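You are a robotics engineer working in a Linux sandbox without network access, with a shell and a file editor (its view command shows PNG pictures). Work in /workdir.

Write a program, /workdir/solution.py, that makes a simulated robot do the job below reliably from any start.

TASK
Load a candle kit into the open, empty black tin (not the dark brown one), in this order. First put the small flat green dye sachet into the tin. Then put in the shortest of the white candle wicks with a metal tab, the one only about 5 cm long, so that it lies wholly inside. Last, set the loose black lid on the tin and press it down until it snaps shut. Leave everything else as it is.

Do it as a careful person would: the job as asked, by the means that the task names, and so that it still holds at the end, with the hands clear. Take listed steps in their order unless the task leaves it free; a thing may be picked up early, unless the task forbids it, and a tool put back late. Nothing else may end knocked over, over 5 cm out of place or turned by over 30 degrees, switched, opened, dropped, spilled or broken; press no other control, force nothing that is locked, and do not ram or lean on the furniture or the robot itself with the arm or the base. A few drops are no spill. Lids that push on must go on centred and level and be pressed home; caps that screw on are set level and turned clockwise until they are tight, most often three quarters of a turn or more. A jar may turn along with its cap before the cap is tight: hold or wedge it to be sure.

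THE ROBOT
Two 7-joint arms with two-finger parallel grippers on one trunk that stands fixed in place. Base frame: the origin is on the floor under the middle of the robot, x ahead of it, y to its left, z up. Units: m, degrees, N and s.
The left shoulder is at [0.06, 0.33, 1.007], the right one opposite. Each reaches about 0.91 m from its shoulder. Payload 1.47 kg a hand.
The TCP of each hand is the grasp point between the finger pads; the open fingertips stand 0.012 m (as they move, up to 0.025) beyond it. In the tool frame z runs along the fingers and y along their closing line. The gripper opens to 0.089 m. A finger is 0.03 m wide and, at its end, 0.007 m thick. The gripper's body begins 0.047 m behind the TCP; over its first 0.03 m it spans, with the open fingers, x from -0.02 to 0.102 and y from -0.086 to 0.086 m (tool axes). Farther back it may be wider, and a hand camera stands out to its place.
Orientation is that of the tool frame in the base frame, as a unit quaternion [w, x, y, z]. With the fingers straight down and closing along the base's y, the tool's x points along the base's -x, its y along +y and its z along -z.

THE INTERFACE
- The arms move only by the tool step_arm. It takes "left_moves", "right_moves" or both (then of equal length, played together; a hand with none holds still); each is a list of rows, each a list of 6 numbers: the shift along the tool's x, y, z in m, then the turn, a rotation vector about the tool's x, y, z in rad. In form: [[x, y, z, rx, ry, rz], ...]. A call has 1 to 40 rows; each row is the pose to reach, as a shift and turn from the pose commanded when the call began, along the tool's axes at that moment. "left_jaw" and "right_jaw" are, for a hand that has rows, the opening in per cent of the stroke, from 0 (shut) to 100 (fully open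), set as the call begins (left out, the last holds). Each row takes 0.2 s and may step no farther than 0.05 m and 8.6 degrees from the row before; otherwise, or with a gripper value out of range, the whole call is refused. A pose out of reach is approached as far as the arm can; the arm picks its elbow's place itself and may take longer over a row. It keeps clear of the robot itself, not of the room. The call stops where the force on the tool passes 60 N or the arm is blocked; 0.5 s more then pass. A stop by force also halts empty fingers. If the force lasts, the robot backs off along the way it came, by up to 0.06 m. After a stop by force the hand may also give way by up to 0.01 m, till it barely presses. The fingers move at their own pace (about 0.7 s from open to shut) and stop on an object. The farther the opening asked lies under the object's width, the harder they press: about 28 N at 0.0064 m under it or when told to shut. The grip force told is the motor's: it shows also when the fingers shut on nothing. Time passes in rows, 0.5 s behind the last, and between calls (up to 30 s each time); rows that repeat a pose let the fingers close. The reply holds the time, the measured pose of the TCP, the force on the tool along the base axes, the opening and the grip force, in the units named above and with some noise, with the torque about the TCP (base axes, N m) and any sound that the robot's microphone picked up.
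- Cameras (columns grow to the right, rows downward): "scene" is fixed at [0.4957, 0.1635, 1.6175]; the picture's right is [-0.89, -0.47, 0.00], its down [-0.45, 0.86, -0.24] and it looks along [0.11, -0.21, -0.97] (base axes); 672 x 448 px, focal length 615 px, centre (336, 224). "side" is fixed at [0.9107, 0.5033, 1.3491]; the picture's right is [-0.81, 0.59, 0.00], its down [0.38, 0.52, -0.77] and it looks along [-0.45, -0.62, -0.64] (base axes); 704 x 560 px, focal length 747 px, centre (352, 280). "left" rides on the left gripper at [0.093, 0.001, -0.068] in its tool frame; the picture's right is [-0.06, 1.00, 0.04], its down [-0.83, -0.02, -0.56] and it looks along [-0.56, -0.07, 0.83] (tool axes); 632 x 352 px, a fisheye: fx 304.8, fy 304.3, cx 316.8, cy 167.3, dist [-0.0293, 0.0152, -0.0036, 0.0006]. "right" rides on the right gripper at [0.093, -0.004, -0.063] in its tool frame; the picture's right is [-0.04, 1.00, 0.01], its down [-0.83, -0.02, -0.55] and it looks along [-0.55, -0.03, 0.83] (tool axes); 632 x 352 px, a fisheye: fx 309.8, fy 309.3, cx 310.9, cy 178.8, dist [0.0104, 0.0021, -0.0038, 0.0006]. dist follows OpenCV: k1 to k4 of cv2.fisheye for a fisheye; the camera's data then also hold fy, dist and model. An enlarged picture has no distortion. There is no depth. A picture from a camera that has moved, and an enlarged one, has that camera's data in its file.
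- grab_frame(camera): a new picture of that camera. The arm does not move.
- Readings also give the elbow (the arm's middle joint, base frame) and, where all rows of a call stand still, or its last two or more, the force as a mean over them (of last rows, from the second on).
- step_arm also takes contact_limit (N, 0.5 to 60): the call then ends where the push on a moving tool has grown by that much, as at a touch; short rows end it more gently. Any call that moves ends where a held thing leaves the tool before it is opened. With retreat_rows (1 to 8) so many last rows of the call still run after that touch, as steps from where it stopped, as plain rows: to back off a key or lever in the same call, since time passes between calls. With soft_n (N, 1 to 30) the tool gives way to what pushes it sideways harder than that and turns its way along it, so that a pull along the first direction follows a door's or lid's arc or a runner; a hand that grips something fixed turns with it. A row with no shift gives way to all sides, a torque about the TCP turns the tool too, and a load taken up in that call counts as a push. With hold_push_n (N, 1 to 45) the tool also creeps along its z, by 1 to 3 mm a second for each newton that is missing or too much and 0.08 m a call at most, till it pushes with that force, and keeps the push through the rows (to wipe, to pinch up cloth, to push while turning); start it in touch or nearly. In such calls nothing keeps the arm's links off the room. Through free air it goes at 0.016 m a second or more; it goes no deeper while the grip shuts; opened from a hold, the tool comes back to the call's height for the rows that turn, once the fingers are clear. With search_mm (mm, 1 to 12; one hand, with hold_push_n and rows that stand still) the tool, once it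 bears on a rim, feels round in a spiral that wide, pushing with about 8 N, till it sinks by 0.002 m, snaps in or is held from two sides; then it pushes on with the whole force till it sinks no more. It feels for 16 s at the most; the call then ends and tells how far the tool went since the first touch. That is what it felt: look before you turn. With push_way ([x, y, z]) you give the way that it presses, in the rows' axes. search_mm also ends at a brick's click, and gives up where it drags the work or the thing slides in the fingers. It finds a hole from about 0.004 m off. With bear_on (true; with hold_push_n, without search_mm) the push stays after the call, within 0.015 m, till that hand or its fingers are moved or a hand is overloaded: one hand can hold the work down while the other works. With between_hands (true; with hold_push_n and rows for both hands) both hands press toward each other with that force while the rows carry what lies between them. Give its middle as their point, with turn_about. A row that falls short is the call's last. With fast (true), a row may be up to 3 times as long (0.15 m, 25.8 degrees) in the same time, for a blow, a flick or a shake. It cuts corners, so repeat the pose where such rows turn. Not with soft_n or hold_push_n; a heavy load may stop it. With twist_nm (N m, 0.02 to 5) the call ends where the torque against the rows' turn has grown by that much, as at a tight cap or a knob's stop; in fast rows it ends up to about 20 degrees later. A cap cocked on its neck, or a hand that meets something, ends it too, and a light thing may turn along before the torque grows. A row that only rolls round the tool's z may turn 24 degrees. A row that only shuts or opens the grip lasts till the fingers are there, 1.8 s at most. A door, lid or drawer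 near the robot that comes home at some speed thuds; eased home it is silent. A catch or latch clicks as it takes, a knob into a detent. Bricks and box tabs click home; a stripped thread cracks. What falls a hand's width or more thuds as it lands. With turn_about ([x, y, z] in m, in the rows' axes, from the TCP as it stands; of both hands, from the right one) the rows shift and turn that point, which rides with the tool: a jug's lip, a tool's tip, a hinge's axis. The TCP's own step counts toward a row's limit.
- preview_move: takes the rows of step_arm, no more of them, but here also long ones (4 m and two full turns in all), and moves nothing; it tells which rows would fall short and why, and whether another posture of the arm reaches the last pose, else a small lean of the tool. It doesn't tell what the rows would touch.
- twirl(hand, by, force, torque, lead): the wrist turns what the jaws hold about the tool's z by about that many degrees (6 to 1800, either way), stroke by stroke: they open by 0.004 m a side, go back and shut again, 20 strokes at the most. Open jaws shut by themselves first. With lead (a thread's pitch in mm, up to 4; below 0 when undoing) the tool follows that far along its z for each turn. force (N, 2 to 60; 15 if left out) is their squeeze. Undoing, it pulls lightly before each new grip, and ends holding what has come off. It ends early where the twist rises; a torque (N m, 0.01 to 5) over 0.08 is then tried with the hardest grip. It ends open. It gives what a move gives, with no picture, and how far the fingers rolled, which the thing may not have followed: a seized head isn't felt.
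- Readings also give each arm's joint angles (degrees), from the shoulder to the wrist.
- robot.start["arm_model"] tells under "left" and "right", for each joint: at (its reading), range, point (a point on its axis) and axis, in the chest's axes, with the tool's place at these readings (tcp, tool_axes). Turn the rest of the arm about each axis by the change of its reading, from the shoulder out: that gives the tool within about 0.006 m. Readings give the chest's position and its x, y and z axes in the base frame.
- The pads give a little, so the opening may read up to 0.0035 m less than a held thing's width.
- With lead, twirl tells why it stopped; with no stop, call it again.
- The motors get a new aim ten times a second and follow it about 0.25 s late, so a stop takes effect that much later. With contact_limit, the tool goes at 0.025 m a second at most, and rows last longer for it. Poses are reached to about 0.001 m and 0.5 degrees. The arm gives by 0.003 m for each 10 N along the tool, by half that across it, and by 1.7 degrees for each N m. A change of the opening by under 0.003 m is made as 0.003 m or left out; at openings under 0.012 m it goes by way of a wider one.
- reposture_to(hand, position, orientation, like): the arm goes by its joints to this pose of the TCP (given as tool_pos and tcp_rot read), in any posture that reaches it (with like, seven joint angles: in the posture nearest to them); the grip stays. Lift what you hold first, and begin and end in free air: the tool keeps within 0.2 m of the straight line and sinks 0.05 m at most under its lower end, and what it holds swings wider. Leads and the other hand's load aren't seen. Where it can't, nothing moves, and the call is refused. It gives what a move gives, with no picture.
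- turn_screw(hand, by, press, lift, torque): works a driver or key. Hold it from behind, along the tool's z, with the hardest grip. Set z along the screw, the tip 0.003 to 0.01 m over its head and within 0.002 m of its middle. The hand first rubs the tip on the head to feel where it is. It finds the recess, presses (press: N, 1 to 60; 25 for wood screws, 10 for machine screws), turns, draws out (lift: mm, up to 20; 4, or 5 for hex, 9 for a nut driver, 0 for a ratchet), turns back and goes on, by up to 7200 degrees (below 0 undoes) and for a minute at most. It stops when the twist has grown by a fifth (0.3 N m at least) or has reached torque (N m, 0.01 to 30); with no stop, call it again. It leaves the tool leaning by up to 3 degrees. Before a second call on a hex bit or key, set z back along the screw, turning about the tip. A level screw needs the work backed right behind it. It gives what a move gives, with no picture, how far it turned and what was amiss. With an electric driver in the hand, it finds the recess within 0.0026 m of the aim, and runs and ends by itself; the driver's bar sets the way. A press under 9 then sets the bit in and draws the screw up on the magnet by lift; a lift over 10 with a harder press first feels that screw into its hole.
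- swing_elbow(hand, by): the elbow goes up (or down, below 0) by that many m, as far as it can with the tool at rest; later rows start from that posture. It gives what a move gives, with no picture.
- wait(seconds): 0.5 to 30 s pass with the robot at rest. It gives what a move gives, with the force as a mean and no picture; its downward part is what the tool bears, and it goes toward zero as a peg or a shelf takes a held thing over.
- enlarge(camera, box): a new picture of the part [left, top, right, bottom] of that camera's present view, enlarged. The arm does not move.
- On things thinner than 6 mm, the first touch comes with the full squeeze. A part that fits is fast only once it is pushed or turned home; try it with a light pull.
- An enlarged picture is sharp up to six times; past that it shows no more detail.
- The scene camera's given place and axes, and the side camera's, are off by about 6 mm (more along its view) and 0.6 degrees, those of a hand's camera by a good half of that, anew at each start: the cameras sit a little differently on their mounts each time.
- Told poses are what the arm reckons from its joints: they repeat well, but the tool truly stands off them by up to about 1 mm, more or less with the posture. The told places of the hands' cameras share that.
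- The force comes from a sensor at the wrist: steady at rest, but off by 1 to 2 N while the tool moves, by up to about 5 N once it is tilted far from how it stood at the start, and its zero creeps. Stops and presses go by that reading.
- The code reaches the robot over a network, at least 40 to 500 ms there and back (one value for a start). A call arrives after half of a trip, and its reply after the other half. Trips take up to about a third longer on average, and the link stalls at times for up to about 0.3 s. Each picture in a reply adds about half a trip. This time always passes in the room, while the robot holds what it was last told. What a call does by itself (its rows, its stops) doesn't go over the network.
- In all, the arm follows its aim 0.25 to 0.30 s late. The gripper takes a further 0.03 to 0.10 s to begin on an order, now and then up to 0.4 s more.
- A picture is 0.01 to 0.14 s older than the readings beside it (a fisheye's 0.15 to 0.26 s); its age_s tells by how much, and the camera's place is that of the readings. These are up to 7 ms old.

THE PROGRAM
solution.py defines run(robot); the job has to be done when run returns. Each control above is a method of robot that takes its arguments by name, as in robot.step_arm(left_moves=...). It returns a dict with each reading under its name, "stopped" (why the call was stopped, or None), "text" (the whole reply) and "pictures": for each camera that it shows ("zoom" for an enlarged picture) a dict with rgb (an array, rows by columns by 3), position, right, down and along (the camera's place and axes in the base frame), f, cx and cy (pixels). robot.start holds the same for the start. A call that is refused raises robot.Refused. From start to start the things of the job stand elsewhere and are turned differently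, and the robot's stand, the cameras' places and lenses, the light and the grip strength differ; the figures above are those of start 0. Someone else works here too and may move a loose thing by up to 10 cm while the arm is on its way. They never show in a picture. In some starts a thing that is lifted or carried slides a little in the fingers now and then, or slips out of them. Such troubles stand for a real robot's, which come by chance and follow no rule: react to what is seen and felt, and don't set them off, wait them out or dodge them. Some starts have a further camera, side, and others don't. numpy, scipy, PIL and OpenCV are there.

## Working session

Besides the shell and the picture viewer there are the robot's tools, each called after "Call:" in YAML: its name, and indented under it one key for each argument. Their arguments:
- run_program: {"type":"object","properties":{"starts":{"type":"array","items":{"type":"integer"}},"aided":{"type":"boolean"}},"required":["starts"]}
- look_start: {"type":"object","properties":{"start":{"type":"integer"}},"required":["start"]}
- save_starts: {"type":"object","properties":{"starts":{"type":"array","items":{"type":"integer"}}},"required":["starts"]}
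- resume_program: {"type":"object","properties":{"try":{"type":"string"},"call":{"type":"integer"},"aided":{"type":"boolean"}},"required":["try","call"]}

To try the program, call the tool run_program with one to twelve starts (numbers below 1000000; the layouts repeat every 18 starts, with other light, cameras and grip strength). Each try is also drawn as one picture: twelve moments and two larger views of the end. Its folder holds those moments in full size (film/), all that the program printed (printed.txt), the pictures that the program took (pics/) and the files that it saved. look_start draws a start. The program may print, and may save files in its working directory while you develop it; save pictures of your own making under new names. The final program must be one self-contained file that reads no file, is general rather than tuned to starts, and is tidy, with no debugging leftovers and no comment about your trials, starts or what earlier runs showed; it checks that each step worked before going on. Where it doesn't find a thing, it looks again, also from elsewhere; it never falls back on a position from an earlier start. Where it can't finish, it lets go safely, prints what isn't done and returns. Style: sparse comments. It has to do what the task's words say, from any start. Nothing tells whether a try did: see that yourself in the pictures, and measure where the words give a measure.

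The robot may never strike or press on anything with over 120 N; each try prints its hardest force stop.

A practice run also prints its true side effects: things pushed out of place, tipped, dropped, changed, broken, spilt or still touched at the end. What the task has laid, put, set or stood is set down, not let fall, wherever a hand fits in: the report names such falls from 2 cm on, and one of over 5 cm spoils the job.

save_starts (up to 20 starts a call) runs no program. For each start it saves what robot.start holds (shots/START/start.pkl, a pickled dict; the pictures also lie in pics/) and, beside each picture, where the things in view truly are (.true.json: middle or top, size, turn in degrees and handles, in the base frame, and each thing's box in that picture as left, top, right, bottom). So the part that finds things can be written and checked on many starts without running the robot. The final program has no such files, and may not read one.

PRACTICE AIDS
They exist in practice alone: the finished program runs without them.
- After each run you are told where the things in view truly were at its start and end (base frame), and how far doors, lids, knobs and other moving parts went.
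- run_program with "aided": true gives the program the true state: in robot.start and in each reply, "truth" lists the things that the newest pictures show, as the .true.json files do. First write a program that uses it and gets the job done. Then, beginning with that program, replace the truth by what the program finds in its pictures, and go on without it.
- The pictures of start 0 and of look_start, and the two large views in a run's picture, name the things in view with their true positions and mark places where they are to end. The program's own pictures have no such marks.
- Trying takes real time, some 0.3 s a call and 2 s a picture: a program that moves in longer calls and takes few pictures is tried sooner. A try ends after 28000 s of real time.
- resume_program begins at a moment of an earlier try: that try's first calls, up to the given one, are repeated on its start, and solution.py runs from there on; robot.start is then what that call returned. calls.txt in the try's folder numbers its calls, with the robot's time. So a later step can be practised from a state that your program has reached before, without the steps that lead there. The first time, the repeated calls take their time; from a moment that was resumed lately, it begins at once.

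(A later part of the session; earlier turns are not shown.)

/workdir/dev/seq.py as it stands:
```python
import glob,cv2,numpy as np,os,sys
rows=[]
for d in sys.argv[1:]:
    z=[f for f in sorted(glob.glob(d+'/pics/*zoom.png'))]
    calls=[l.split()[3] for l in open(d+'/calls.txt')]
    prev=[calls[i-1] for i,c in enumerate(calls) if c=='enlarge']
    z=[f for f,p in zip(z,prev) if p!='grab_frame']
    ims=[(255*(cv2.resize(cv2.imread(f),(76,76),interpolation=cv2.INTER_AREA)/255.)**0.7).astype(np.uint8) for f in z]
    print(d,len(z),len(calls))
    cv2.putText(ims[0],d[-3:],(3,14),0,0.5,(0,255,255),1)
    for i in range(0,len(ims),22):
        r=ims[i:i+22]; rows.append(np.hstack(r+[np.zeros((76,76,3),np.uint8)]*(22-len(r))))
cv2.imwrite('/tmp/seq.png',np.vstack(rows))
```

Call:
run_program:
  starts: [181,183,184,185,186,187,188,189,190,191,192,193]

```text
start 181: the program ran to its end; ended at 339 s after 189 calls; force stops 0; side effects: none; picture: runs/070_start181/film.png
truly, at the start (base frame, m): green dye sachet middle [0.685, -0.086, 0.706], turned 53.0 degrees; black tin middle [0.618, 0.0, 0.722], turned 108.0 degrees; very short tabbed candle wick middle [0.644, 0.109, 0.708], turned -51.0 degrees; dark blue rag middle [0.714, -0.198, 0.712], its own corners [[0.622, -0.151, 0.707], [0.665, -0.13, 0.708], [0.806, -0.191, 0.707], [0.777, -0.15, 0.707]], 55% lying open; scale unit key middle [0.639, 0.28, 0.726], slid to -0.0 (shut 0.0, open 0.001); scale tare key middle [0.635, 0.299, 0.726], slid to -0.0 (shut 0.0, open 0.001); scale power key middle [0.631, 0.317, 0.726], slid to -0.0 (shut 0.0, open 0.001); black tin lid middle [0.792, -0.076, 0.71], turned -52.0 degrees; waxy gold tin middle [0.869, -0.202, 0.724], turned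 -60.0 degrees
truly, at the end (base frame, m): green dye sachet middle [0.707, -0.017, 0.71], turned 61.0 degrees; black tin middle [0.708, -0.016, 0.722], turned 107.0 degrees; very short tabbed candle wick middle [0.709, -0.021, 0.713], turned -28.0 degrees; scale power key middle [0.631, 0.317, 0.726], slid to -0.0 (shut 0.0, open 0.001); scale tare key middle [0.635, 0.299, 0.726], slid to -0.0 (shut 0.0, open 0.001); scale unit key middle [0.639, 0.28, 0.726], slid to -0.0 (shut 0.0, open 0.001)
truly, parts that move: scale unit key slides from 0 (shut) to 1 (open) mm: -0 at the start, -0 to -0 on the way, -0 at the end; scale tare key slides from 0 (shut) to 1 (open) mm: -0 at the start, -0 to -0 on the way, -0 at the end; scale power key slides from 0 (shut) to 1 (open) mm: -0 at the start, -0 to -0 on the way, -0 at the end; thermometer power key slides from 0 (shut) to 1 (open) mm: -0 at the start, -0 to -0 on the way, -0 at the end; thermometer unit key slides from 0 (shut) to 1 (open) mm: -0 at the start, -0 to -0 on the way, -0 at the end; lighter button slides from 0 (shut) to 4 (open) mm: -0 at the start, -0 to -0 on the way, -0 at the end
The sachet and the wick are in the tin, and its lid has snapped shut.

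start 183: the program ran to its end; ended at 195 s after 111 calls; force stops 0; side effects: none; picture: runs/070_start183/film.png
truly, at the start (base frame, m): green dye sachet middle [0.645, -0.024, 0.692], turned -54.0 degrees; black tin middle [0.565, -0.063, 0.708], turned 107.0 degrees; very short tabbed candle wick middle [0.559, 0.025, 0.694], turned 28.0 degrees; scale unit key middle [0.595, 0.299, 0.712], slid to -0.0 (shut 0.0, open 0.001); scale tare key middle [0.595, 0.318, 0.712], slid to -0.0 (shut 0.0, open 0.001); scale power key middle [0.596, 0.337, 0.712], slid to -0.0 (shut 0.0, open 0.001); white paper serviette middle [0.674, 0.207, 0.693], its own corners [[0.606, 0.229, 0.691], [0.613, 0.236, 0.692], [0.73, 0.249, 0.692], [0.721, 0.254, 0.692]], 53% lying open; white kitchen scale middle [0.669, 0.35, 0.707], turned -91.0 degrees; wick sticker middle [0.769, 0.192, 0.691], turned -136.0 degrees; wooden craft stick middle [0.828, 0.155, 0.749], turned -141.0 degrees; wooden craft stick middle [0.837, 0.127, 0.747], turned 145.0 degrees; wooden craft stick middle [0.815, 0.08, 0.745], turned -130.0 degrees; purple wax bowl middle [0.84, 0.109, 0.719], turned -18.0 degrees; wooden craft stick middle [0.861, 0.08, 0.748], turned -134.0 degrees; dark blue rag middle [0.663, -0.182, 0.697], its own corners [[0.574, -0.135, 0.693], [0.616, -0.115, 0.694], [0.752, -0.177, 0.693], [0.725, -0.136, 0.693]], 55% lying open; speckled purple bowl middle [0.91, 0.248, 0.719], turned -88.0 degrees
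truly, at the end (base frame, m): green dye sachet middle [0.564, -0.065, 0.696], turned -62.0 degrees; black tin middle [0.565, -0.064, 0.708], turned 106.0 degrees; very short tabbed candle wick middle [0.569, -0.065, 0.698], turned 25.0 degrees; scale power key middle [0.596, 0.337, 0.712], slid to -0.0 (shut 0.0, open 0.001); scale tare key middle [0.595, 0.318, 0.712], slid to -0.0 (shut 0.0, open 0.001); scale unit key middle [0.595, 0.299, 0.712], slid to -0.0 (shut 0.0, open 0.001); white kitchen scale middle [0.669, 0.35, 0.707], turned -91.0 degrees; crumpled tissue middle [0.632, 0.608, 0.703]; white paper serviette middle [0.674, 0.207, 0.693], its own corners [[0.606, 0.229, 0.691], [0.613, 0.236, 0.692], [0.73, 0.249, 0.692], [0.721, 0.254, 0.692]], 53% lying open
truly, parts that move: scale unit key slides from 0 (shut) to 1 (open) mm: -0 at the start, -0 to -0 on the way, -0 at the end; scale tare key slides from 0 (shut) to 1 (open) mm: -0 at the start, -0 to -0 on the way, -0 at the end; scale power key slides from 0 (shut) to 1 (open) mm: -0 at the start, -0 to -0 on the way, -0 at the end; thermometer power key slides from 0 (shut) to 1 (open) mm: -0 at the start, -0 to -0 on the way, -0 at the end; thermometer unit key slides from 0 (shut) to 1 (open) mm: -0 at the start, -0 to -0 on the way, -0 at the end; lighter button slides from 0 (shut) to 4 (open) mm: -0 at the start, -0 to -0 on the way, -0 at the end
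The sachet and the wick are in the tin, and its lid has snapped shut.

start 184: the program ran to its end; ended at 252 s after 122 calls; force stops 0; side effects: none; picture: runs/070_start184/film.png
truly, at the start (base frame, m): green dye sachet middle [0.649, -0.047, 0.694], turned 17.0 degrees; black tin middle [0.611, 0.065, 0.709], turned -68.0 degrees; very short tabbed candle wick middle [0.632, -0.095, 0.696], turned -3.0 degrees; scale unit key middle [0.642, 0.248, 0.713], slid to -0.0 (shut 0.0, open 0.001); scale tare key middle [0.641, 0.267, 0.713], slid to -0.0 (shut 0.0, open 0.001); scale power key middle [0.64, 0.286, 0.713], slid to -0.0 (shut 0.0, open 0.001); dark blue rag middle [0.715, -0.218, 0.699], its own corners [[0.628, -0.169, 0.695], [0.67, -0.15, 0.696], [0.804, -0.215, 0.695], [0.778, -0.174, 0.695]], 55% lying open; white kitchen scale middle [0.712, 0.303, 0.709], turned -88.0 degrees; white paper serviette middle [0.736, 0.166, 0.695], its own corners [[0.67, 0.19, 0.693], [0.677, 0.196, 0.693], [0.792, 0.207, 0.694], [0.784, 0.212, 0.694]], 53% lying open; wick sticker middle [0.822, 0.145, 0.693], turned -124.0 degrees; wooden craft stick middle [0.887, 0.111, 0.75], turned -143.0 degrees; wooden craft stick middle [0.872, 0.038, 0.747], turned -132.0 degrees; wooden craft stick middle [0.895, 0.084, 0.748], turned 144.0 degrees; black tin lid middle [0.799, -0.105, 0.698], turned -143.0 degrees; waxy gold tin middle [0.868, -0.234, 0.712], turned -64.0 degrees; purple wax bowl middle [0.897, 0.065, 0.72], turned -20.0 degrees
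truly, at the end (base frame, m): green dye sachet middle [0.608, 0.066, 0.697], turned 33.0 degrees; black tin middle [0.61, 0.065, 0.709], turned -70.0 degrees; very short tabbed candle wick middle [0.614, 0.062, 0.7], turned 27.0 degrees; scale power key middle [0.64, 0.286, 0.713], slid to -0.0 (shut 0.0, open 0.001); scale tare key middle [0.641, 0.267, 0.713], slid to -0.0 (shut 0.0, open 0.001); scale unit key middle [0.642, 0.248, 0.713], slid to -0.0 (shut 0.0, open 0.001); white kitchen scale middle [0.712, 0.303, 0.709], turned -88.0 degrees
truly, parts that move: scale unit key slides from 0 (shut) to 1 (open) mm: -0 at the start, -0 to -0 on the way, -0 at the end; scale tare key slides from 0 (shut) to 1 (open) mm: -0 at the start, -0 to -0 on the way, -0 at the end; scale power key slides from 0 (shut) to 1 (open) mm: -0 at the start, -0 to -0 on the way, -0 at the end; thermometer power key slides from 0 (shut) to 1 (open) mm: -0 at the start, -0 to -0 on the way, -0 at the end; thermometer unit key slides from 0 (shut) to 1 (open) mm: -0 at the start, -0 to -0 on the way, -0 at the end; lighter button slides from 0 (shut) to 4 (open) mm: -0 at the start, -0 to -0 on the way, -0 at the end
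The sachet and the wick are in the tin, and its lid has snapped shut.

start 185: the program ran to its end; ended at 280 s after 151 calls; force stops 0; side effects: none; picture: runs/070_start185/film.png
truly, at the start (base frame, m): green dye sachet middle [0.622, 0.064, 0.678], turned -63.0 degrees; black tin middle [0.583, -0.041, 0.693], turned 41.0 degrees; very short tabbed candle wick middle [0.646, 0.109, 0.68], turned 81.0 degrees; dark blue rag middle [0.68, -0.267, 0.683], its own corners [[0.598, -0.21, 0.679], [0.641, -0.196, 0.68], [0.767, -0.272, 0.679], [0.745, -0.229, 0.679]], 55% lying open; scale power key middle [0.671, 0.247, 0.697], slid to -0.0 (shut 0.0, open 0.001); scale tare key middle [0.676, 0.229, 0.697], slid to -0.0 (shut 0.0, open 0.001); scale unit key middle [0.682, 0.212, 0.697], slid to -0.0 (shut 0.0, open 0.001); black tin lid middle [0.774, -0.163, 0.682], turned -90.0 degrees; waxy gold tin middle [0.828, -0.291, 0.696], turned -128.0 degrees
truly, at the end (base frame, m): green dye sachet middle [0.59, -0.042, 0.681], turned -63.0 degrees; black tin middle [0.589, -0.04, 0.693], turned 39.0 degrees; very short tabbed candle wick middle [0.593, -0.037, 0.684], turned 104.0 degrees; dark blue rag middle [0.68, -0.267, 0.683], its own corners [[0.598, -0.21, 0.679], [0.641, -0.196, 0.68], [0.767, -0.272, 0.679], [0.745, -0.229, 0.679]], 55% lying open
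truly, parts that move: scale power key slides from 0 (shut) to 1 (open) mm: -0 at the start, -0 to -0 on the way, -0 at the end; scale tare key slides from 0 (shut) to 1 (open) mm: -0 at the start, -0 to -0 on the way, -0 at the end; scale unit key slides from 0 (shut) to 1 (open) mm: -0 at the start, -0 to -0 on the way, -0 at the end; thermometer power key slides from 0 (shut) to 1 (open) mm: -0 at the start, -0 to -0 on the way, -0 at the end; thermometer unit key slides from 0 (shut) to 1 (open) mm: -0 at the start, -0 to -0 on the way, -0 at the end
The sachet and the wick are in the tin, and its lid has snapped shut.

start 186: the program ran to its end; ended at 368 s after 161 calls; force stops 0; side effects: none; picture: runs/070_start186/film.png
truly, at the start (base frame, m): green dye sachet middle [0.532, 0.024, 0.68], turned 109.0 degrees; black tin middle [0.564, -0.059, 0.696], turned 28.0 degrees; very short tabbed candle wick middle [0.629, 0.009, 0.683], turned 0.0 degrees; scale unit key middle [0.621, 0.284, 0.7], slid to -0.0 (shut 0.0, open 0.001); dark blue rag middle [0.63, -0.239, 0.686], its own corners [[0.55, -0.181, 0.682], [0.593, -0.168, 0.683], [0.718, -0.246, 0.682], [0.697, -0.203, 0.682]], 55% lying open; scale tare key middle [0.626, 0.302, 0.7], slid to -0.0 (shut 0.0, open 0.001); white paper serviette middle [0.69, 0.137, 0.681], its own corners [[0.628, 0.167, 0.68], [0.635, 0.173, 0.68], [0.751, 0.172, 0.681], [0.743, 0.177, 0.68]], 53% lying open; scale power key middle [0.631, 0.32, 0.7], slid to -0.0 (shut 0.0, open 0.001); white kitchen scale middle [0.704, 0.313, 0.696], turned -107.0 degrees; black tin lid middle [0.729, -0.128, 0.685], turned -109.0 degrees; waxy gold tin middle [0.777, -0.271, 0.698], turned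 -131.0 degrees; wick sticker middle [0.768, 0.1, 0.68], turned -89.0 degrees; wooden craft stick middle [0.834, 0.068, 0.736], turned -149.0 degrees; wooden craft stick middle [0.811, -0.004, 0.733], turned -138.0 degrees; probe sheath middle [0.808, -0.2, 0.686], turned 88.0 degrees; wooden craft stick middle [0.839, 0.039, 0.735], turned 138.0 degrees
truly, at the end (base frame, m): green dye sachet middle [0.623, -0.035, 0.684], turned 117.0 degrees; black tin middle [0.623, -0.036, 0.696], turned 28.0 degrees; very short tabbed candle wick middle [0.623, -0.031, 0.687], turned 29.0 degrees; scale power key middle [0.631, 0.32, 0.7], slid to -0.0 (shut 0.0, open 0.001); scale tare key middle [0.626, 0.302, 0.7], slid to -0.0 (shut 0.0, open 0.001); scale unit key middle [0.621, 0.284, 0.7], slid to -0.0 (shut 0.0, open 0.001); dark blue rag middle [0.63, -0.239, 0.686], its own corners [[0.55, -0.181, 0.682], [0.593, -0.168, 0.683], [0.718, -0.246, 0.682], [0.697, -0.203, 0.682]], 55% lying open; white kitchen scale middle [0.704, 0.313, 0.696], turned -107.0 degrees; crumpled tissue middle [0.702, 0.532, 0.691]
truly, parts that move: scale unit key slides from 0 (shut) to 1 (open) mm: -0 at the start, -0 to -0 on the way, -0 at the end; scale tare key slides from 0 (shut) to 1 (open) mm: -0 at the start, -0 to -0 on the way, -0 at the end; scale power key slides from 0 (shut) to 1 (open) mm: -0 at the start, -0 to -0 on the way, -0 at the end; thermometer unit key slides from 0 (shut) to 1 (open) mm: -0 at the start, -0 to -0 on the way, -0 at the end; thermometer power key slides from 0 (shut) to 1 (open) mm: -0 at the start, -0 to -0 on the way, -0 at the end; lighter button slides from 0 (shut) to 4 (open) mm: -0 at the start, -0 to -0 on the way, -0 at the end
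The sachet and the wick are in the tin, and its lid has snapped shut.

start 187: the program ran to its end; ended at 197 s after 109 calls; force stops 0; side effects: none; picture: runs/070_start187/film.png
truly, at the start (base frame, m): green dye sachet middle [0.711, 0.171, 0.723], turned -12.0 degrees; black tin middle [0.615, 0.136, 0.739], turned 81.0 degrees; very short tabbed candle wick middle [0.595, 0.057, 0.725], turned 110.0 degrees; scale unit key middle [0.613, 0.377, 0.743], slid to -0.0 (shut 0.0, open 0.001); scale tare key middle [0.617, 0.396, 0.743], slid to -0.0 (shut 0.0, open 0.001); scale power key middle [0.622, 0.415, 0.743], slid to -0.0 (shut 0.0, open 0.001); white paper serviette middle [0.72, 0.259, 0.724], its own corners [[0.65, 0.28, 0.722], [0.657, 0.287, 0.723], [0.777, 0.304, 0.723], [0.768, 0.309, 0.723]], 53% lying open; dark blue rag middle [0.719, -0.143, 0.729], its own corners [[0.626, -0.096, 0.724], [0.669, -0.075, 0.725], [0.811, -0.136, 0.724], [0.782, -0.094, 0.724]], 55% lying open; white kitchen scale middle [0.699, 0.411, 0.739], turned -104.0 degrees
truly, at the end (base frame, m): green dye sachet middle [0.617, 0.134, 0.727], turned -20.0 degrees; black tin middle [0.615, 0.136, 0.739], turned 82.0 degrees; very short tabbed candle wick middle [0.615, 0.136, 0.73], turned 159.0 degrees; scale unit key middle [0.613, 0.377, 0.743], slid to -0.0 (shut 0.0, open 0.001); scale tare key middle [0.617, 0.396, 0.743], slid to -0.0 (shut 0.0, open 0.001); scale power key middle [0.622, 0.415, 0.743], slid to -0.0 (shut 0.0, open 0.001); white kitchen scale middle [0.699, 0.411, 0.739], turned -104.0 degrees; black tin lid middle [0.615, 0.136, 0.753], turned 158.0 degrees
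truly, parts that move: scale unit key slides from 0 (shut) to 1 (open) mm: -0 at the start, -0 to -0 on the way, -0 at the end; scale tare key slides from 0 (shut) to 1 (open) mm: -0 at the start, -0 to -0 on the way, -0 at the end; scale power key slides from 0 (shut) to 1 (open) mm: -0 at the start, -0 to -0 on the way, -0 at the end; lighter button slides from 0 (shut) to 4 (open) mm: -0 at the start, -0 to -0 on the way, -0 at the end; thermometer power key slides from 0 (shut) to 1 (open) mm: -0 at the start, -0 to -0 on the way, -0 at the end; thermometer unit key slides from 0 (shut) to 1 (open) mm: -0 at the start, -0 to -0 on the way, -0 at the end
The sachet and the wick are in the tin, and its lid has snapped shut.

start 188: the program ran to its end; ended at 218 s after 111 calls; force stops 0; side effects: none; picture: runs/070_start188/film.png
truly, at the start (base frame, m): green dye sachet middle [0.672, 0.149, 0.767], turned -96.0 degrees; black tin middle [0.617, -0.015, 0.784], turned -75.0 degrees; very short tabbed candle wick middle [0.579, 0.259, 0.769], turned 115.0 degrees; scale unit key middle [0.63, 0.389, 0.789], slid to -0.0 (shut 0.0, open 0.001); scale tare key middle [0.623, 0.409, 0.789], slid to -0.0 (shut 0.0, open 0.001); scale power key middle [0.617, 0.428, 0.789], slid to -0.0 (shut 0.0, open 0.001); white paper serviette middle [0.705, 0.298, 0.768], its own corners [[0.629, 0.317, 0.766], [0.635, 0.326, 0.767], [0.763, 0.35, 0.767], [0.753, 0.355, 0.767]], 53% lying open; white kitchen scale middle [0.69, 0.468, 0.784], turned -73.0 degrees; wick sticker middle [0.795, 0.293, 0.766], turned -53.0 degrees
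truly, at the end (base frame, m): green dye sachet middle [0.615, -0.014, 0.771], turned -123.0 degrees; black tin middle [0.616, -0.014, 0.784], turned -76.0 degrees; very short tabbed candle wick middle [0.613, -0.015, 0.774], turned 134.0 degrees; scale power key middle [0.617, 0.428, 0.789], slid to -0.0 (shut 0.0, open 0.001); scale tare key middle [0.623, 0.409, 0.789], slid to -0.0 (shut 0.0, open 0.001); scale unit key middle [0.63, 0.389, 0.789], slid to -0.0 (shut 0.0, open 0.001); white kitchen scale middle [0.69, 0.468, 0.784], turned -73.0 degrees; white paper serviette middle [0.705, 0.298, 0.768], its own corners [[0.629, 0.317, 0.766], [0.635, 0.326, 0.767], [0.763, 0.35, 0.767], [0.753, 0.355, 0.767]], 53% lying open
truly, parts that move: scale unit key slides from 0 (shut) to 1 (open) mm: -0 at the start, -0 to -0 on the way, -0 at the end; scale tare key slides from 0 (shut) to 1 (open) mm: -0 at the start, -0 to -0 on the way, -0 at the end; scale power key slides from 0 (shut) to 1 (open) mm: -0 at the start, -0 to -0 on the way, -0 at the end; thermometer power key slides from 0 (shut) to 1 (open) mm: -0 at the start, -0 to -0 on the way, -0 at the end; thermometer unit key slides from 0 (shut) to 1 (open) mm: -0 at the start, -0 to -0 on the way, -0 at the end; lighter button slides from 0 (shut) to 4 (open) mm: -0 at the start, -0 to -0 on the way, -0 at the end
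The sachet and the wick are in the tin, and its lid has snapped shut.

start 189: the program ran to its end; ended at 266 s after 122 calls; force stops 0; side effects: none; picture: runs/070_start189/film.png
truly, at the start (base frame, m): green dye sachet middle [0.647, 0.055, 0.793], turned -79.0 degrees; black tin middle [0.63, -0.085, 0.811], turned 33.0 degrees; very short tabbed candle wick middle [0.666, -0.182, 0.795], turned 2.0 degrees; dark blue rag middle [0.647, -0.303, 0.799], its own corners [[0.551, -0.239, 0.794], [0.601, -0.222, 0.796], [0.748, -0.308, 0.794], [0.722, -0.259, 0.794]], 55% lying open; scale unit key middle [0.655, 0.323, 0.815], slid to -0.0 (shut 0.0, open 0.001)
truly, at the end (base frame, m): green dye sachet middle [0.629, -0.082, 0.797], turned -65.0 degrees; black tin middle [0.632, -0.085, 0.811], turned 36.0 degrees; very short tabbed candle wick middle [0.636, -0.087, 0.8], turned 23.0 degrees; scale unit key middle [0.655, 0.323, 0.815], slid to -0.0 (shut 0.0, open 0.001); dark blue rag middle [0.647, -0.303, 0.799], its own corners [[0.551, -0.239, 0.794], [0.601, -0.222, 0.796], [0.748, -0.308, 0.794], [0.722, -0.259, 0.794]], 55% lying open; scale tare key middle [0.67, 0.34, 0.815], slid to -0.0 (shut 0.0, open 0.001); scale power key middle [0.684, 0.356, 0.815], slid to -0.0 (shut 0.0, open 0.001)
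truly, parts that move: scale unit key slides from 0 (shut) to 1 (open) mm: -0 at the start, -0 to -0 on the way, -0 at the end; scale tare key slides from 0 (shut) to 1 (open) mm: -0 at the start, -0 to -0 on the way, -0 at the end; scale power key slides from 0 (shut) to 1 (open) mm: -0 at the start, -0 to -0 on the way, -0 at the end; thermometer power key slides from 0 (shut) to 1 (open) mm: -0 at the start, -0 to -0 on the way, -0 at the end; thermometer unit key slides from 0 (shut) to 1 (open) mm: -0 at the start, -0 to -0 on the way, -0 at the end; lighter button slides from 0 (shut) to 4 (open) mm: -0 at the start, -0 to -0 on the way, -0 at the end
The sachet and the wick are in the tin, and its lid has snapped shut.

start 190: the program ran to its end; ended at 275 s after 139 calls; force stops 0; side effects: none; picture: runs/070_start190/film.png
truly, at the start (base frame, m): green dye sachet middle [0.58, -0.04, 0.714], turned -138.0 degrees; black tin middle [0.628, -0.125, 0.73], turned -145.0 degrees; very short tabbed candle wick middle [0.597, 0.098, 0.716], turned -73.0 degrees; scale power key middle [0.652, 0.262, 0.734], slid to -0.0 (shut 0.0, open 0.001); scale tare key middle [0.663, 0.246, 0.734], slid to -0.0 (shut 0.0, open 0.001); scale unit key middle [0.673, 0.23, 0.734], slid to -0.0 (shut 0.0, open 0.001); white kitchen scale middle [0.707, 0.315, 0.73], turned -57.0 degrees; white paper serviette middle [0.717, 0.139, 0.715], its own corners [[0.65, 0.166, 0.714], [0.657, 0.173, 0.714], [0.777, 0.179, 0.714], [0.768, 0.184, 0.714]], 53% lying open; dark blue rag middle [0.679, -0.255, 0.72], its own corners [[0.592, -0.201, 0.716], [0.636, -0.184, 0.717], [0.771, -0.256, 0.715], [0.746, -0.213, 0.716]], 55% lying open; wick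 sticker middle [0.807, 0.117, 0.714], turned -135.0 degrees; wooden craft stick middle [0.871, 0.077, 0.772], turned -145.0 degrees; wooden craft stick middle [0.878, 0.048, 0.77], turned 142.0 degrees; crumpled tissue middle [0.702, 0.55, 0.725]; wooden craft stick middle [0.851, 0.001, 0.769], turned -134.0 degrees; black tin lid middle [0.764, -0.137, 0.719], turned -90.0 degrees; purple wax bowl middle [0.879, 0.029, 0.741], turned -22.0 degrees
truly, at the end (base frame, m): green dye sachet middle [0.625, -0.124, 0.718], turned -130.0 degrees; black tin middle [0.625, -0.125, 0.73], turned -144.0 degrees; very short tabbed candle wick middle [0.625, -0.13, 0.721], turned -40.0 degrees; scale power key middle [0.652, 0.262, 0.734], slid to -0.0 (shut 0.0, open 0.001); scale tare key middle [0.663, 0.246, 0.734], slid to -0.0 (shut 0.0, open 0.001); scale unit key middle [0.673, 0.23, 0.734], slid to -0.0 (shut 0.0, open 0.001); dark blue rag middle [0.679, -0.255, 0.72], its own corners [[0.592, -0.201, 0.716], [0.636, -0.184, 0.717], [0.771, -0.256, 0.715], [0.746, -0.213, 0.716]], 55% lying open; white kitchen scale middle [0.707, 0.315, 0.73], turned -57.0 degrees; black tin lid middle [0.625, -0.125, 0.744], turned -144.0 degrees; crumpled tissue middle [0.702, 0.55, 0.725]
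truly, parts that move: scale power key slides from 0 (shut) to 1 (open) mm: -0 at the start, -0 to -0 on the way, -0 at the end; scale tare key slides from 0 (shut) to 1 (open) mm: -0 at the start, -0 to -0 on the way, -0 at the end; scale unit key slides from 0 (shut) to 1 (open) mm: -0 at the start, -0 to -0 on the way, -0 at the end; thermometer power key slides from 0 (shut) to 1 (open) mm: -0 at the start, -0 to -0 on the way, -0 at the end; thermometer unit key slides from 0 (shut) to 1 (open) mm: -0 at the start, -0 to -0 on the way, -0 at the end
The sachet and the wick are in the tin, and its lid has snapped shut.

start 191: the program ran to its end; ended at 326 s after 151 calls; force stops 0; side effects: none; picture: runs/070_start191/film.png
truly, at the start (base frame, m): green dye sachet middle [0.748, 0.15, 0.773], turned -125.0 degrees; black tin middle [0.653, -0.04, 0.791], turned -110.0 degrees; very short tabbed candle wick middle [0.624, 0.236, 0.775], turned -85.0 degrees; scale unit key middle [0.577, 0.334, 0.795], slid to -0.0 (shut 0.0, open 0.001); scale tare key middle [0.574, 0.355, 0.795], slid to -0.0 (shut 0.0, open 0.001); scale power key middle [0.57, 0.376, 0.795], slid to -0.0 (shut 0.0, open 0.001); white kitchen scale middle [0.648, 0.406, 0.79], turned -80.0 degrees; dark blue rag middle [0.727, -0.196, 0.779], its own corners [[0.624, -0.149, 0.775], [0.669, -0.124, 0.776], [0.826, -0.184, 0.774], [0.793, -0.14, 0.774]], 55% lying open; white paper serviette middle [0.711, 0.238, 0.774], its own corners [[0.635, 0.258, 0.772], [0.642, 0.266, 0.773], [0.771, 0.29, 0.773], [0.761, 0.294, 0.773]], 53% lying open
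truly, at the end (base frame, m): green dye sachet middle [0.65, -0.041, 0.777], turned -126.0 degrees; black tin middle [0.65, -0.045, 0.791], turned -114.0 degrees; very short tabbed candle wick middle [0.653, -0.047, 0.78], turned -33.0 degrees; scale power key middle [0.57, 0.376, 0.795], slid to -0.0 (shut 0.0, open 0.001); scale tare key middle [0.574, 0.355, 0.795], slid to -0.0 (shut 0.0, open 0.001); scale unit key middle [0.577, 0.334, 0.795], slid to -0.0 (shut 0.0, open 0.001); white kitchen scale middle [0.648, 0.406, 0.79], turned -80.0 degrees
truly, parts that move: scale unit key slides from 0 (shut) to 1 (open) mm: -0 at the start, -0 to -0 on the way, -0 at the end; scale tare key slides from 0 (shut) to 1 (open) mm: -0 at the start, -0 to -0 on the way, -0 at the end; scale power key slides from 0 (shut) to 1 (open) mm: -0 at the start, -0 to -0 on the way, -0 at the end; thermometer power key slides from 0 (shut) to 1 (open) mm: -0 at the start, -0 to -0 on the way, -0 at the end; thermometer unit key slides from 0 (shut) to 1 (open) mm: -0 at the start, -0 to -0 on the way, -0 at the end; lighter button slides from 0 (shut) to 4 (open) mm: -0 at the start, -0 to -0 on the way, -0 at the end
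The sachet and the wick are in the tin, and its lid has snapped shut.

start 192: the program ran to its end; ended at 257 s after 138 calls; force stops 0; side effects: none; picture: runs/070_start192/film.png
truly, at the start (base frame, m): green dye sachet middle [0.589, -0.055, 0.762], turned -121.0 degrees; black tin middle [0.752, 0.004, 0.779], turned -113.0 degrees; very short tabbed candle wick middle [0.601, -0.133, 0.764], turned -62.0 degrees; scale unit key middle [0.615, 0.303, 0.784], slid to -0.0 (shut 0.0, open 0.001); scale tare key middle [0.615, 0.323, 0.784], slid to -0.0 (shut 0.0, open 0.001); dark blue rag middle [0.728, -0.231, 0.768], its own corners [[0.63, -0.179, 0.763], [0.676, -0.158, 0.765], [0.826, -0.226, 0.763], [0.796, -0.181, 0.763]], 55% lying open; scale power key middle [0.616, 0.344, 0.784], slid to -0.0 (shut 0.0, open 0.001)
truly, at the end (base frame, m): green dye sachet middle [0.749, 0.003, 0.766], turned -116.0 degrees; black tin middle [0.751, 0.002, 0.779], turned -114.0 degrees; very short tabbed candle wick middle [0.751, -0.001, 0.769], turned -29.0 degrees; scale power key middle [0.616, 0.344, 0.784], slid to -0.0 (shut 0.0, open 0.001); scale tare key middle [0.615, 0.323, 0.784], slid to -0.0 (shut 0.0, open 0.001); scale unit key middle [0.615, 0.303, 0.784], slid to -0.0 (shut 0.0, open 0.001); white kitchen scale middle [0.696, 0.359, 0.779], turned -91.0 degrees
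truly, parts that move: scale unit key slides from 0 (shut) to 1 (open) mm: -0 at the start, -0 to -0 on the way, -0 at the end; scale tare key slides from 0 (shut) to 1 (open) mm: -0 at the start, -0 to -0 on the way, -0 at the end; scale power key slides from 0 (shut) to 1 (open) mm: -0 at the start, -0 to -0 on the way, -0 at the end; thermometer power key slides from 0 (shut) to 1 (open) mm: -0 at the start, -0 to -0 on the way, -0 at the end; thermometer unit key slides from 0 (shut) to 1 (open) mm: -0 at the start, -0 to -0 on the way, -0 at the end; lighter button slides from 0 (shut) to 4 (open) mm: -0 at the start, -0 to -0 on the way, -0 at the end
The sachet and the wick are in the tin, and its lid has snapped shut.

start 193: the program ran to its end; ended at 261 s after 126 calls; force stops 0; side effects: none; picture: runs/070_start193/film.png
truly, at the start (base frame, m): green dye sachet middle [0.694, -0.347, 0.789], turned -18.0 degrees; black tin middle [0.622, -0.574, 0.807], turned 151.0 degrees; very short tabbed candle wick middle [0.461, -0.406, 0.791], turned -97.0 degrees; scale unit key middle [0.502, -0.173, 0.811], slid to -0.0 (shut 0.0, open 0.001); scale tare key middle [0.514, -0.155, 0.811], slid to -0.0 (shut 0.0, open 0.001); scale power key middle [0.526, -0.138, 0.811], slid to -0.0 (shut 0.0, open 0.001); white paper serviette middle [0.599, -0.367, 0.79], its own corners [[0.525, -0.339, 0.788], [0.533, -0.331, 0.789], [0.665, -0.322, 0.789], [0.655, -0.316, 0.789]], 53% lying open; crumpled tissue middle [0.574, 0.084, 0.801]
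truly, at the end (base frame, m): green dye sachet middle [0.624, -0.572, 0.793], turned -25.0 degrees; black tin middle [0.621, -0.572, 0.807], turned 149.0 degrees; very short tabbed candle wick middle [0.622, -0.577, 0.796], turned -30.0 degrees; wax crumb middle [0.526, -0.536, 0.788], turned 23.0 degrees; white paper serviette middle [0.599, -0.368, 0.79], its own corners [[0.525, -0.339, 0.788], [0.532, -0.332, 0.789], [0.663, -0.322, 0.789], [0.655, -0.317, 0.789]], 53% lying open; wax crumb middle [0.601, -0.452, 0.789], turned 66.0 degrees; scale unit key middle [0.502, -0.173, 0.811], slid to -0.0 (shut 0.0, open 0.001); scale tare key middle [0.514, -0.155, 0.811], slid to -0.0 (shut 0.0, open 0.001); black tin lid middle [0.621, -0.572, 0.822], turned -89.0 degrees; scale power key middle [0.526, -0.138, 0.811], slid to -0.0 (shut 0.0, open 0.001); sponge middle [0.641, 0.485, 0.805]; teaspoon middle [0.564, 0.618, 0.796], turned -67.0 degrees
truly, parts that move: scale unit key slides from 0 (shut) to 1 (open) mm: -0 at the start, -0 to -0 on the way, -0 at the end; scale tare key slides from 0 (shut) to 1 (open) mm: -0 at the start, -0 to -0 on the way, -0 at the end; scale power key slides from 0 (shut) to 1 (open) mm: -0 at the start, -0 to -0 on the way, -0 at the end; lighter button slides from 0 (shut) to 4 (open) mm: -0 at the start, -0 to -0 on the way, -0 at the end; thermometer power key slides from 0 (shut) to 1 (open) mm: -0 at the start, -0 to -0 on the way, -0 at the end; thermometer unit key slides from 0 (shut) to 1 (open) mm: -0 at the start, -0 to -0 on the way, -0 at the end
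The sachet and the wick are in the tin, and its lid has snapped shut.
```

```bash
cd /workdir; python dev/seq.py runs/067_start* runs/070_start* >/dev/null; python - <<'E'
import glob,cv2,numpy as np
ims=[]
for d in sorted(glob.glob('runs/067_start*')+glob.glob('runs/070_start*')):
    e=cv2.resize(cv2.imread(sorted(glob.glob(d+'/film/*.png'))[-1]),(352,220),interpolation=cv2.INTER_AREA)
    cv2.putText(e,d.split('start')[1],(14,16),0,0.55,(0,255,255),1); ims.append(e)
ims+=[np.zeros_like(e)]*(-len(ims)%4)
cv2.imwrite('/tmp/ends.png',np.vstack([np.hstack(ims[i:i+4]) for i in range(0,len(ims),4)]))
E
cmp solution.py runs/070_start193/solution.py && echo "solution.py is the tested file"
```

```text
solution.py is the tested file
```

View /tmp/seq.png

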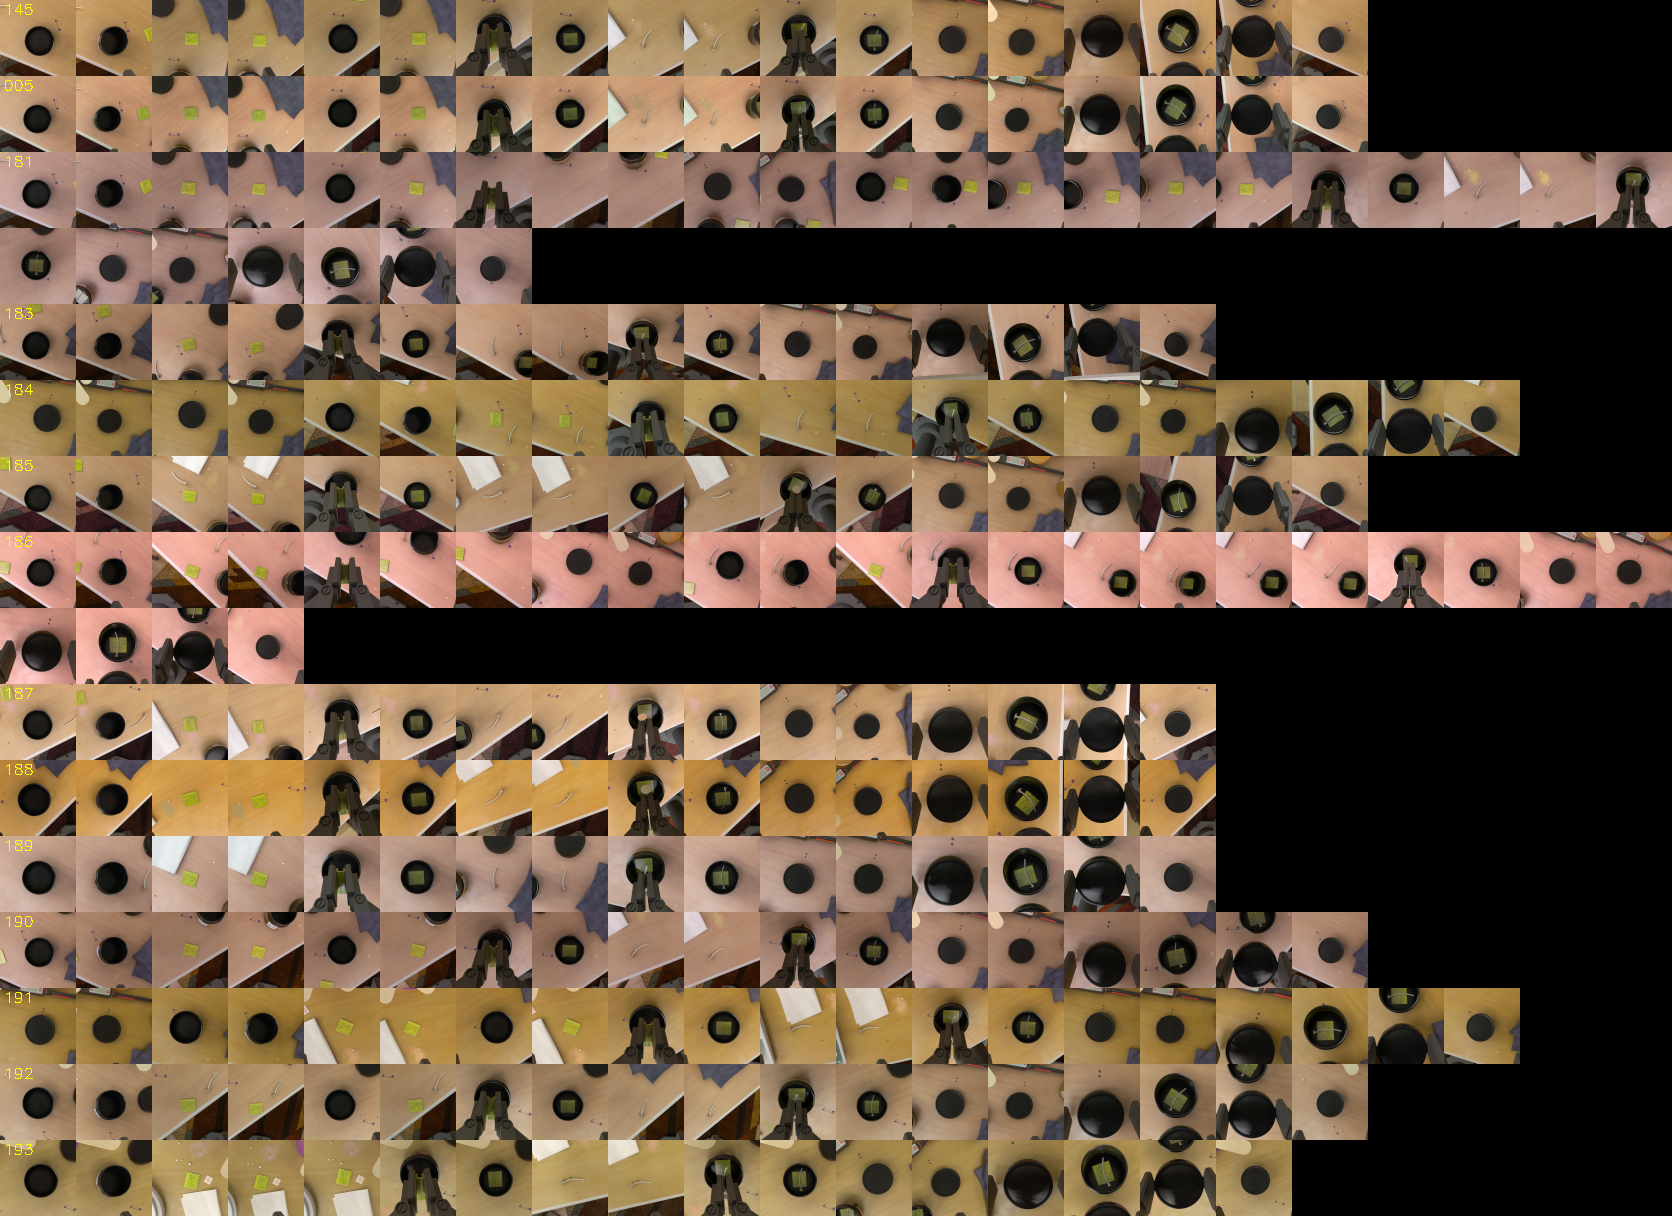

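View /tmp/ends.png

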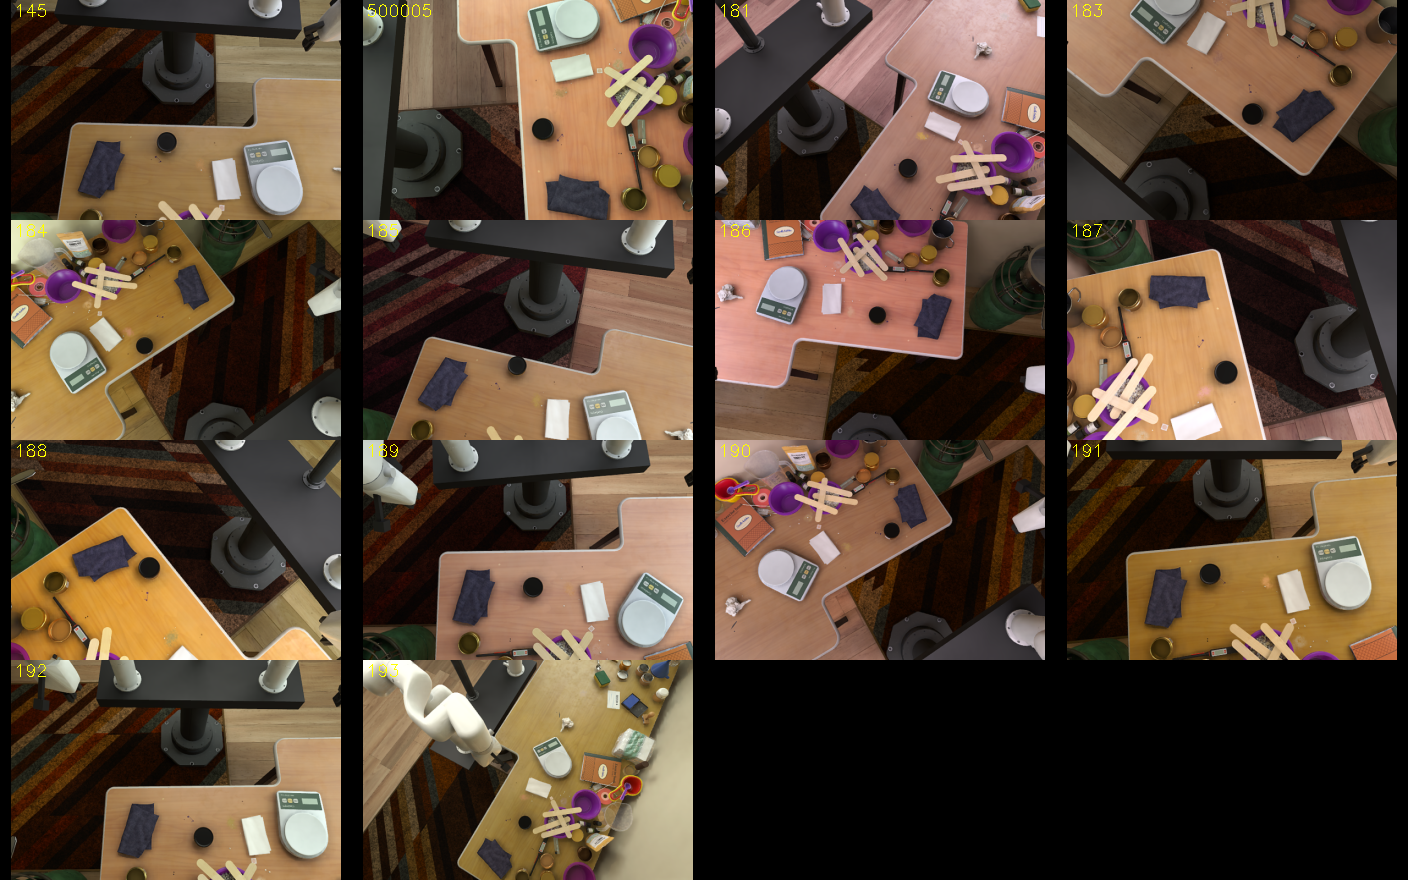

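```bash
cd /workdir; for s in 55 60 67 85 91 94 132; do d=$(ls -d runs/*_start$s | head -1); echo "$d: $(grep -a -h 'Stopped\|snapped shut\|Not done' $d/printed.txt | tail -1 | cut -c1-110)"; done; cmp solution.py dev/main.py && python -c "import solution; print('imports ok')"; grep -c '#' solution.py; grep -n '#' solution.py | grep -v -- '-----' | cut -c1-140
```

```text
runs/016_start55: Stopped, as the lid was not found. Not done: shut the tin with its lid.
runs/017_start60: Stopped, as the sachet would not go into the tin. Not done: put the dye sachet into the tin; put the short wic
runs/025_start67: Stopped, as the tin was not found. Not done: find the tin; put the dye sachet into the tin; put the short wick
runs/027_start85: Stopped, as the wick would not go into the tin. Not done: put the short wick into the tin; set the lid on the 
runs/038_start91: The sachet and the wick are in the tin, and its lid has snapped shut.
runs/038_start94: Stopped: the sachet was not found. Not done: put the dye sachet into the tin; put the short wick into the tin;
runs/057_start132: Stopped: it found no way there; nothing moved. Not done: look over the table; find the tin; put the dye sachet
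imports ok
12
20:# Outlines, as (radius, height) circles, and full heights, in units of the thing's radius.
23:# How a lid can rest askew on the tin: its offset and its drop below the rim, in radii, and its slope.
610:    # ---- looking
746:    # ---- planning
802:                if thing.kind == "sachet":  # A hand turned across the arm rolls as it bears on the table.
845:    # ---- handling
```

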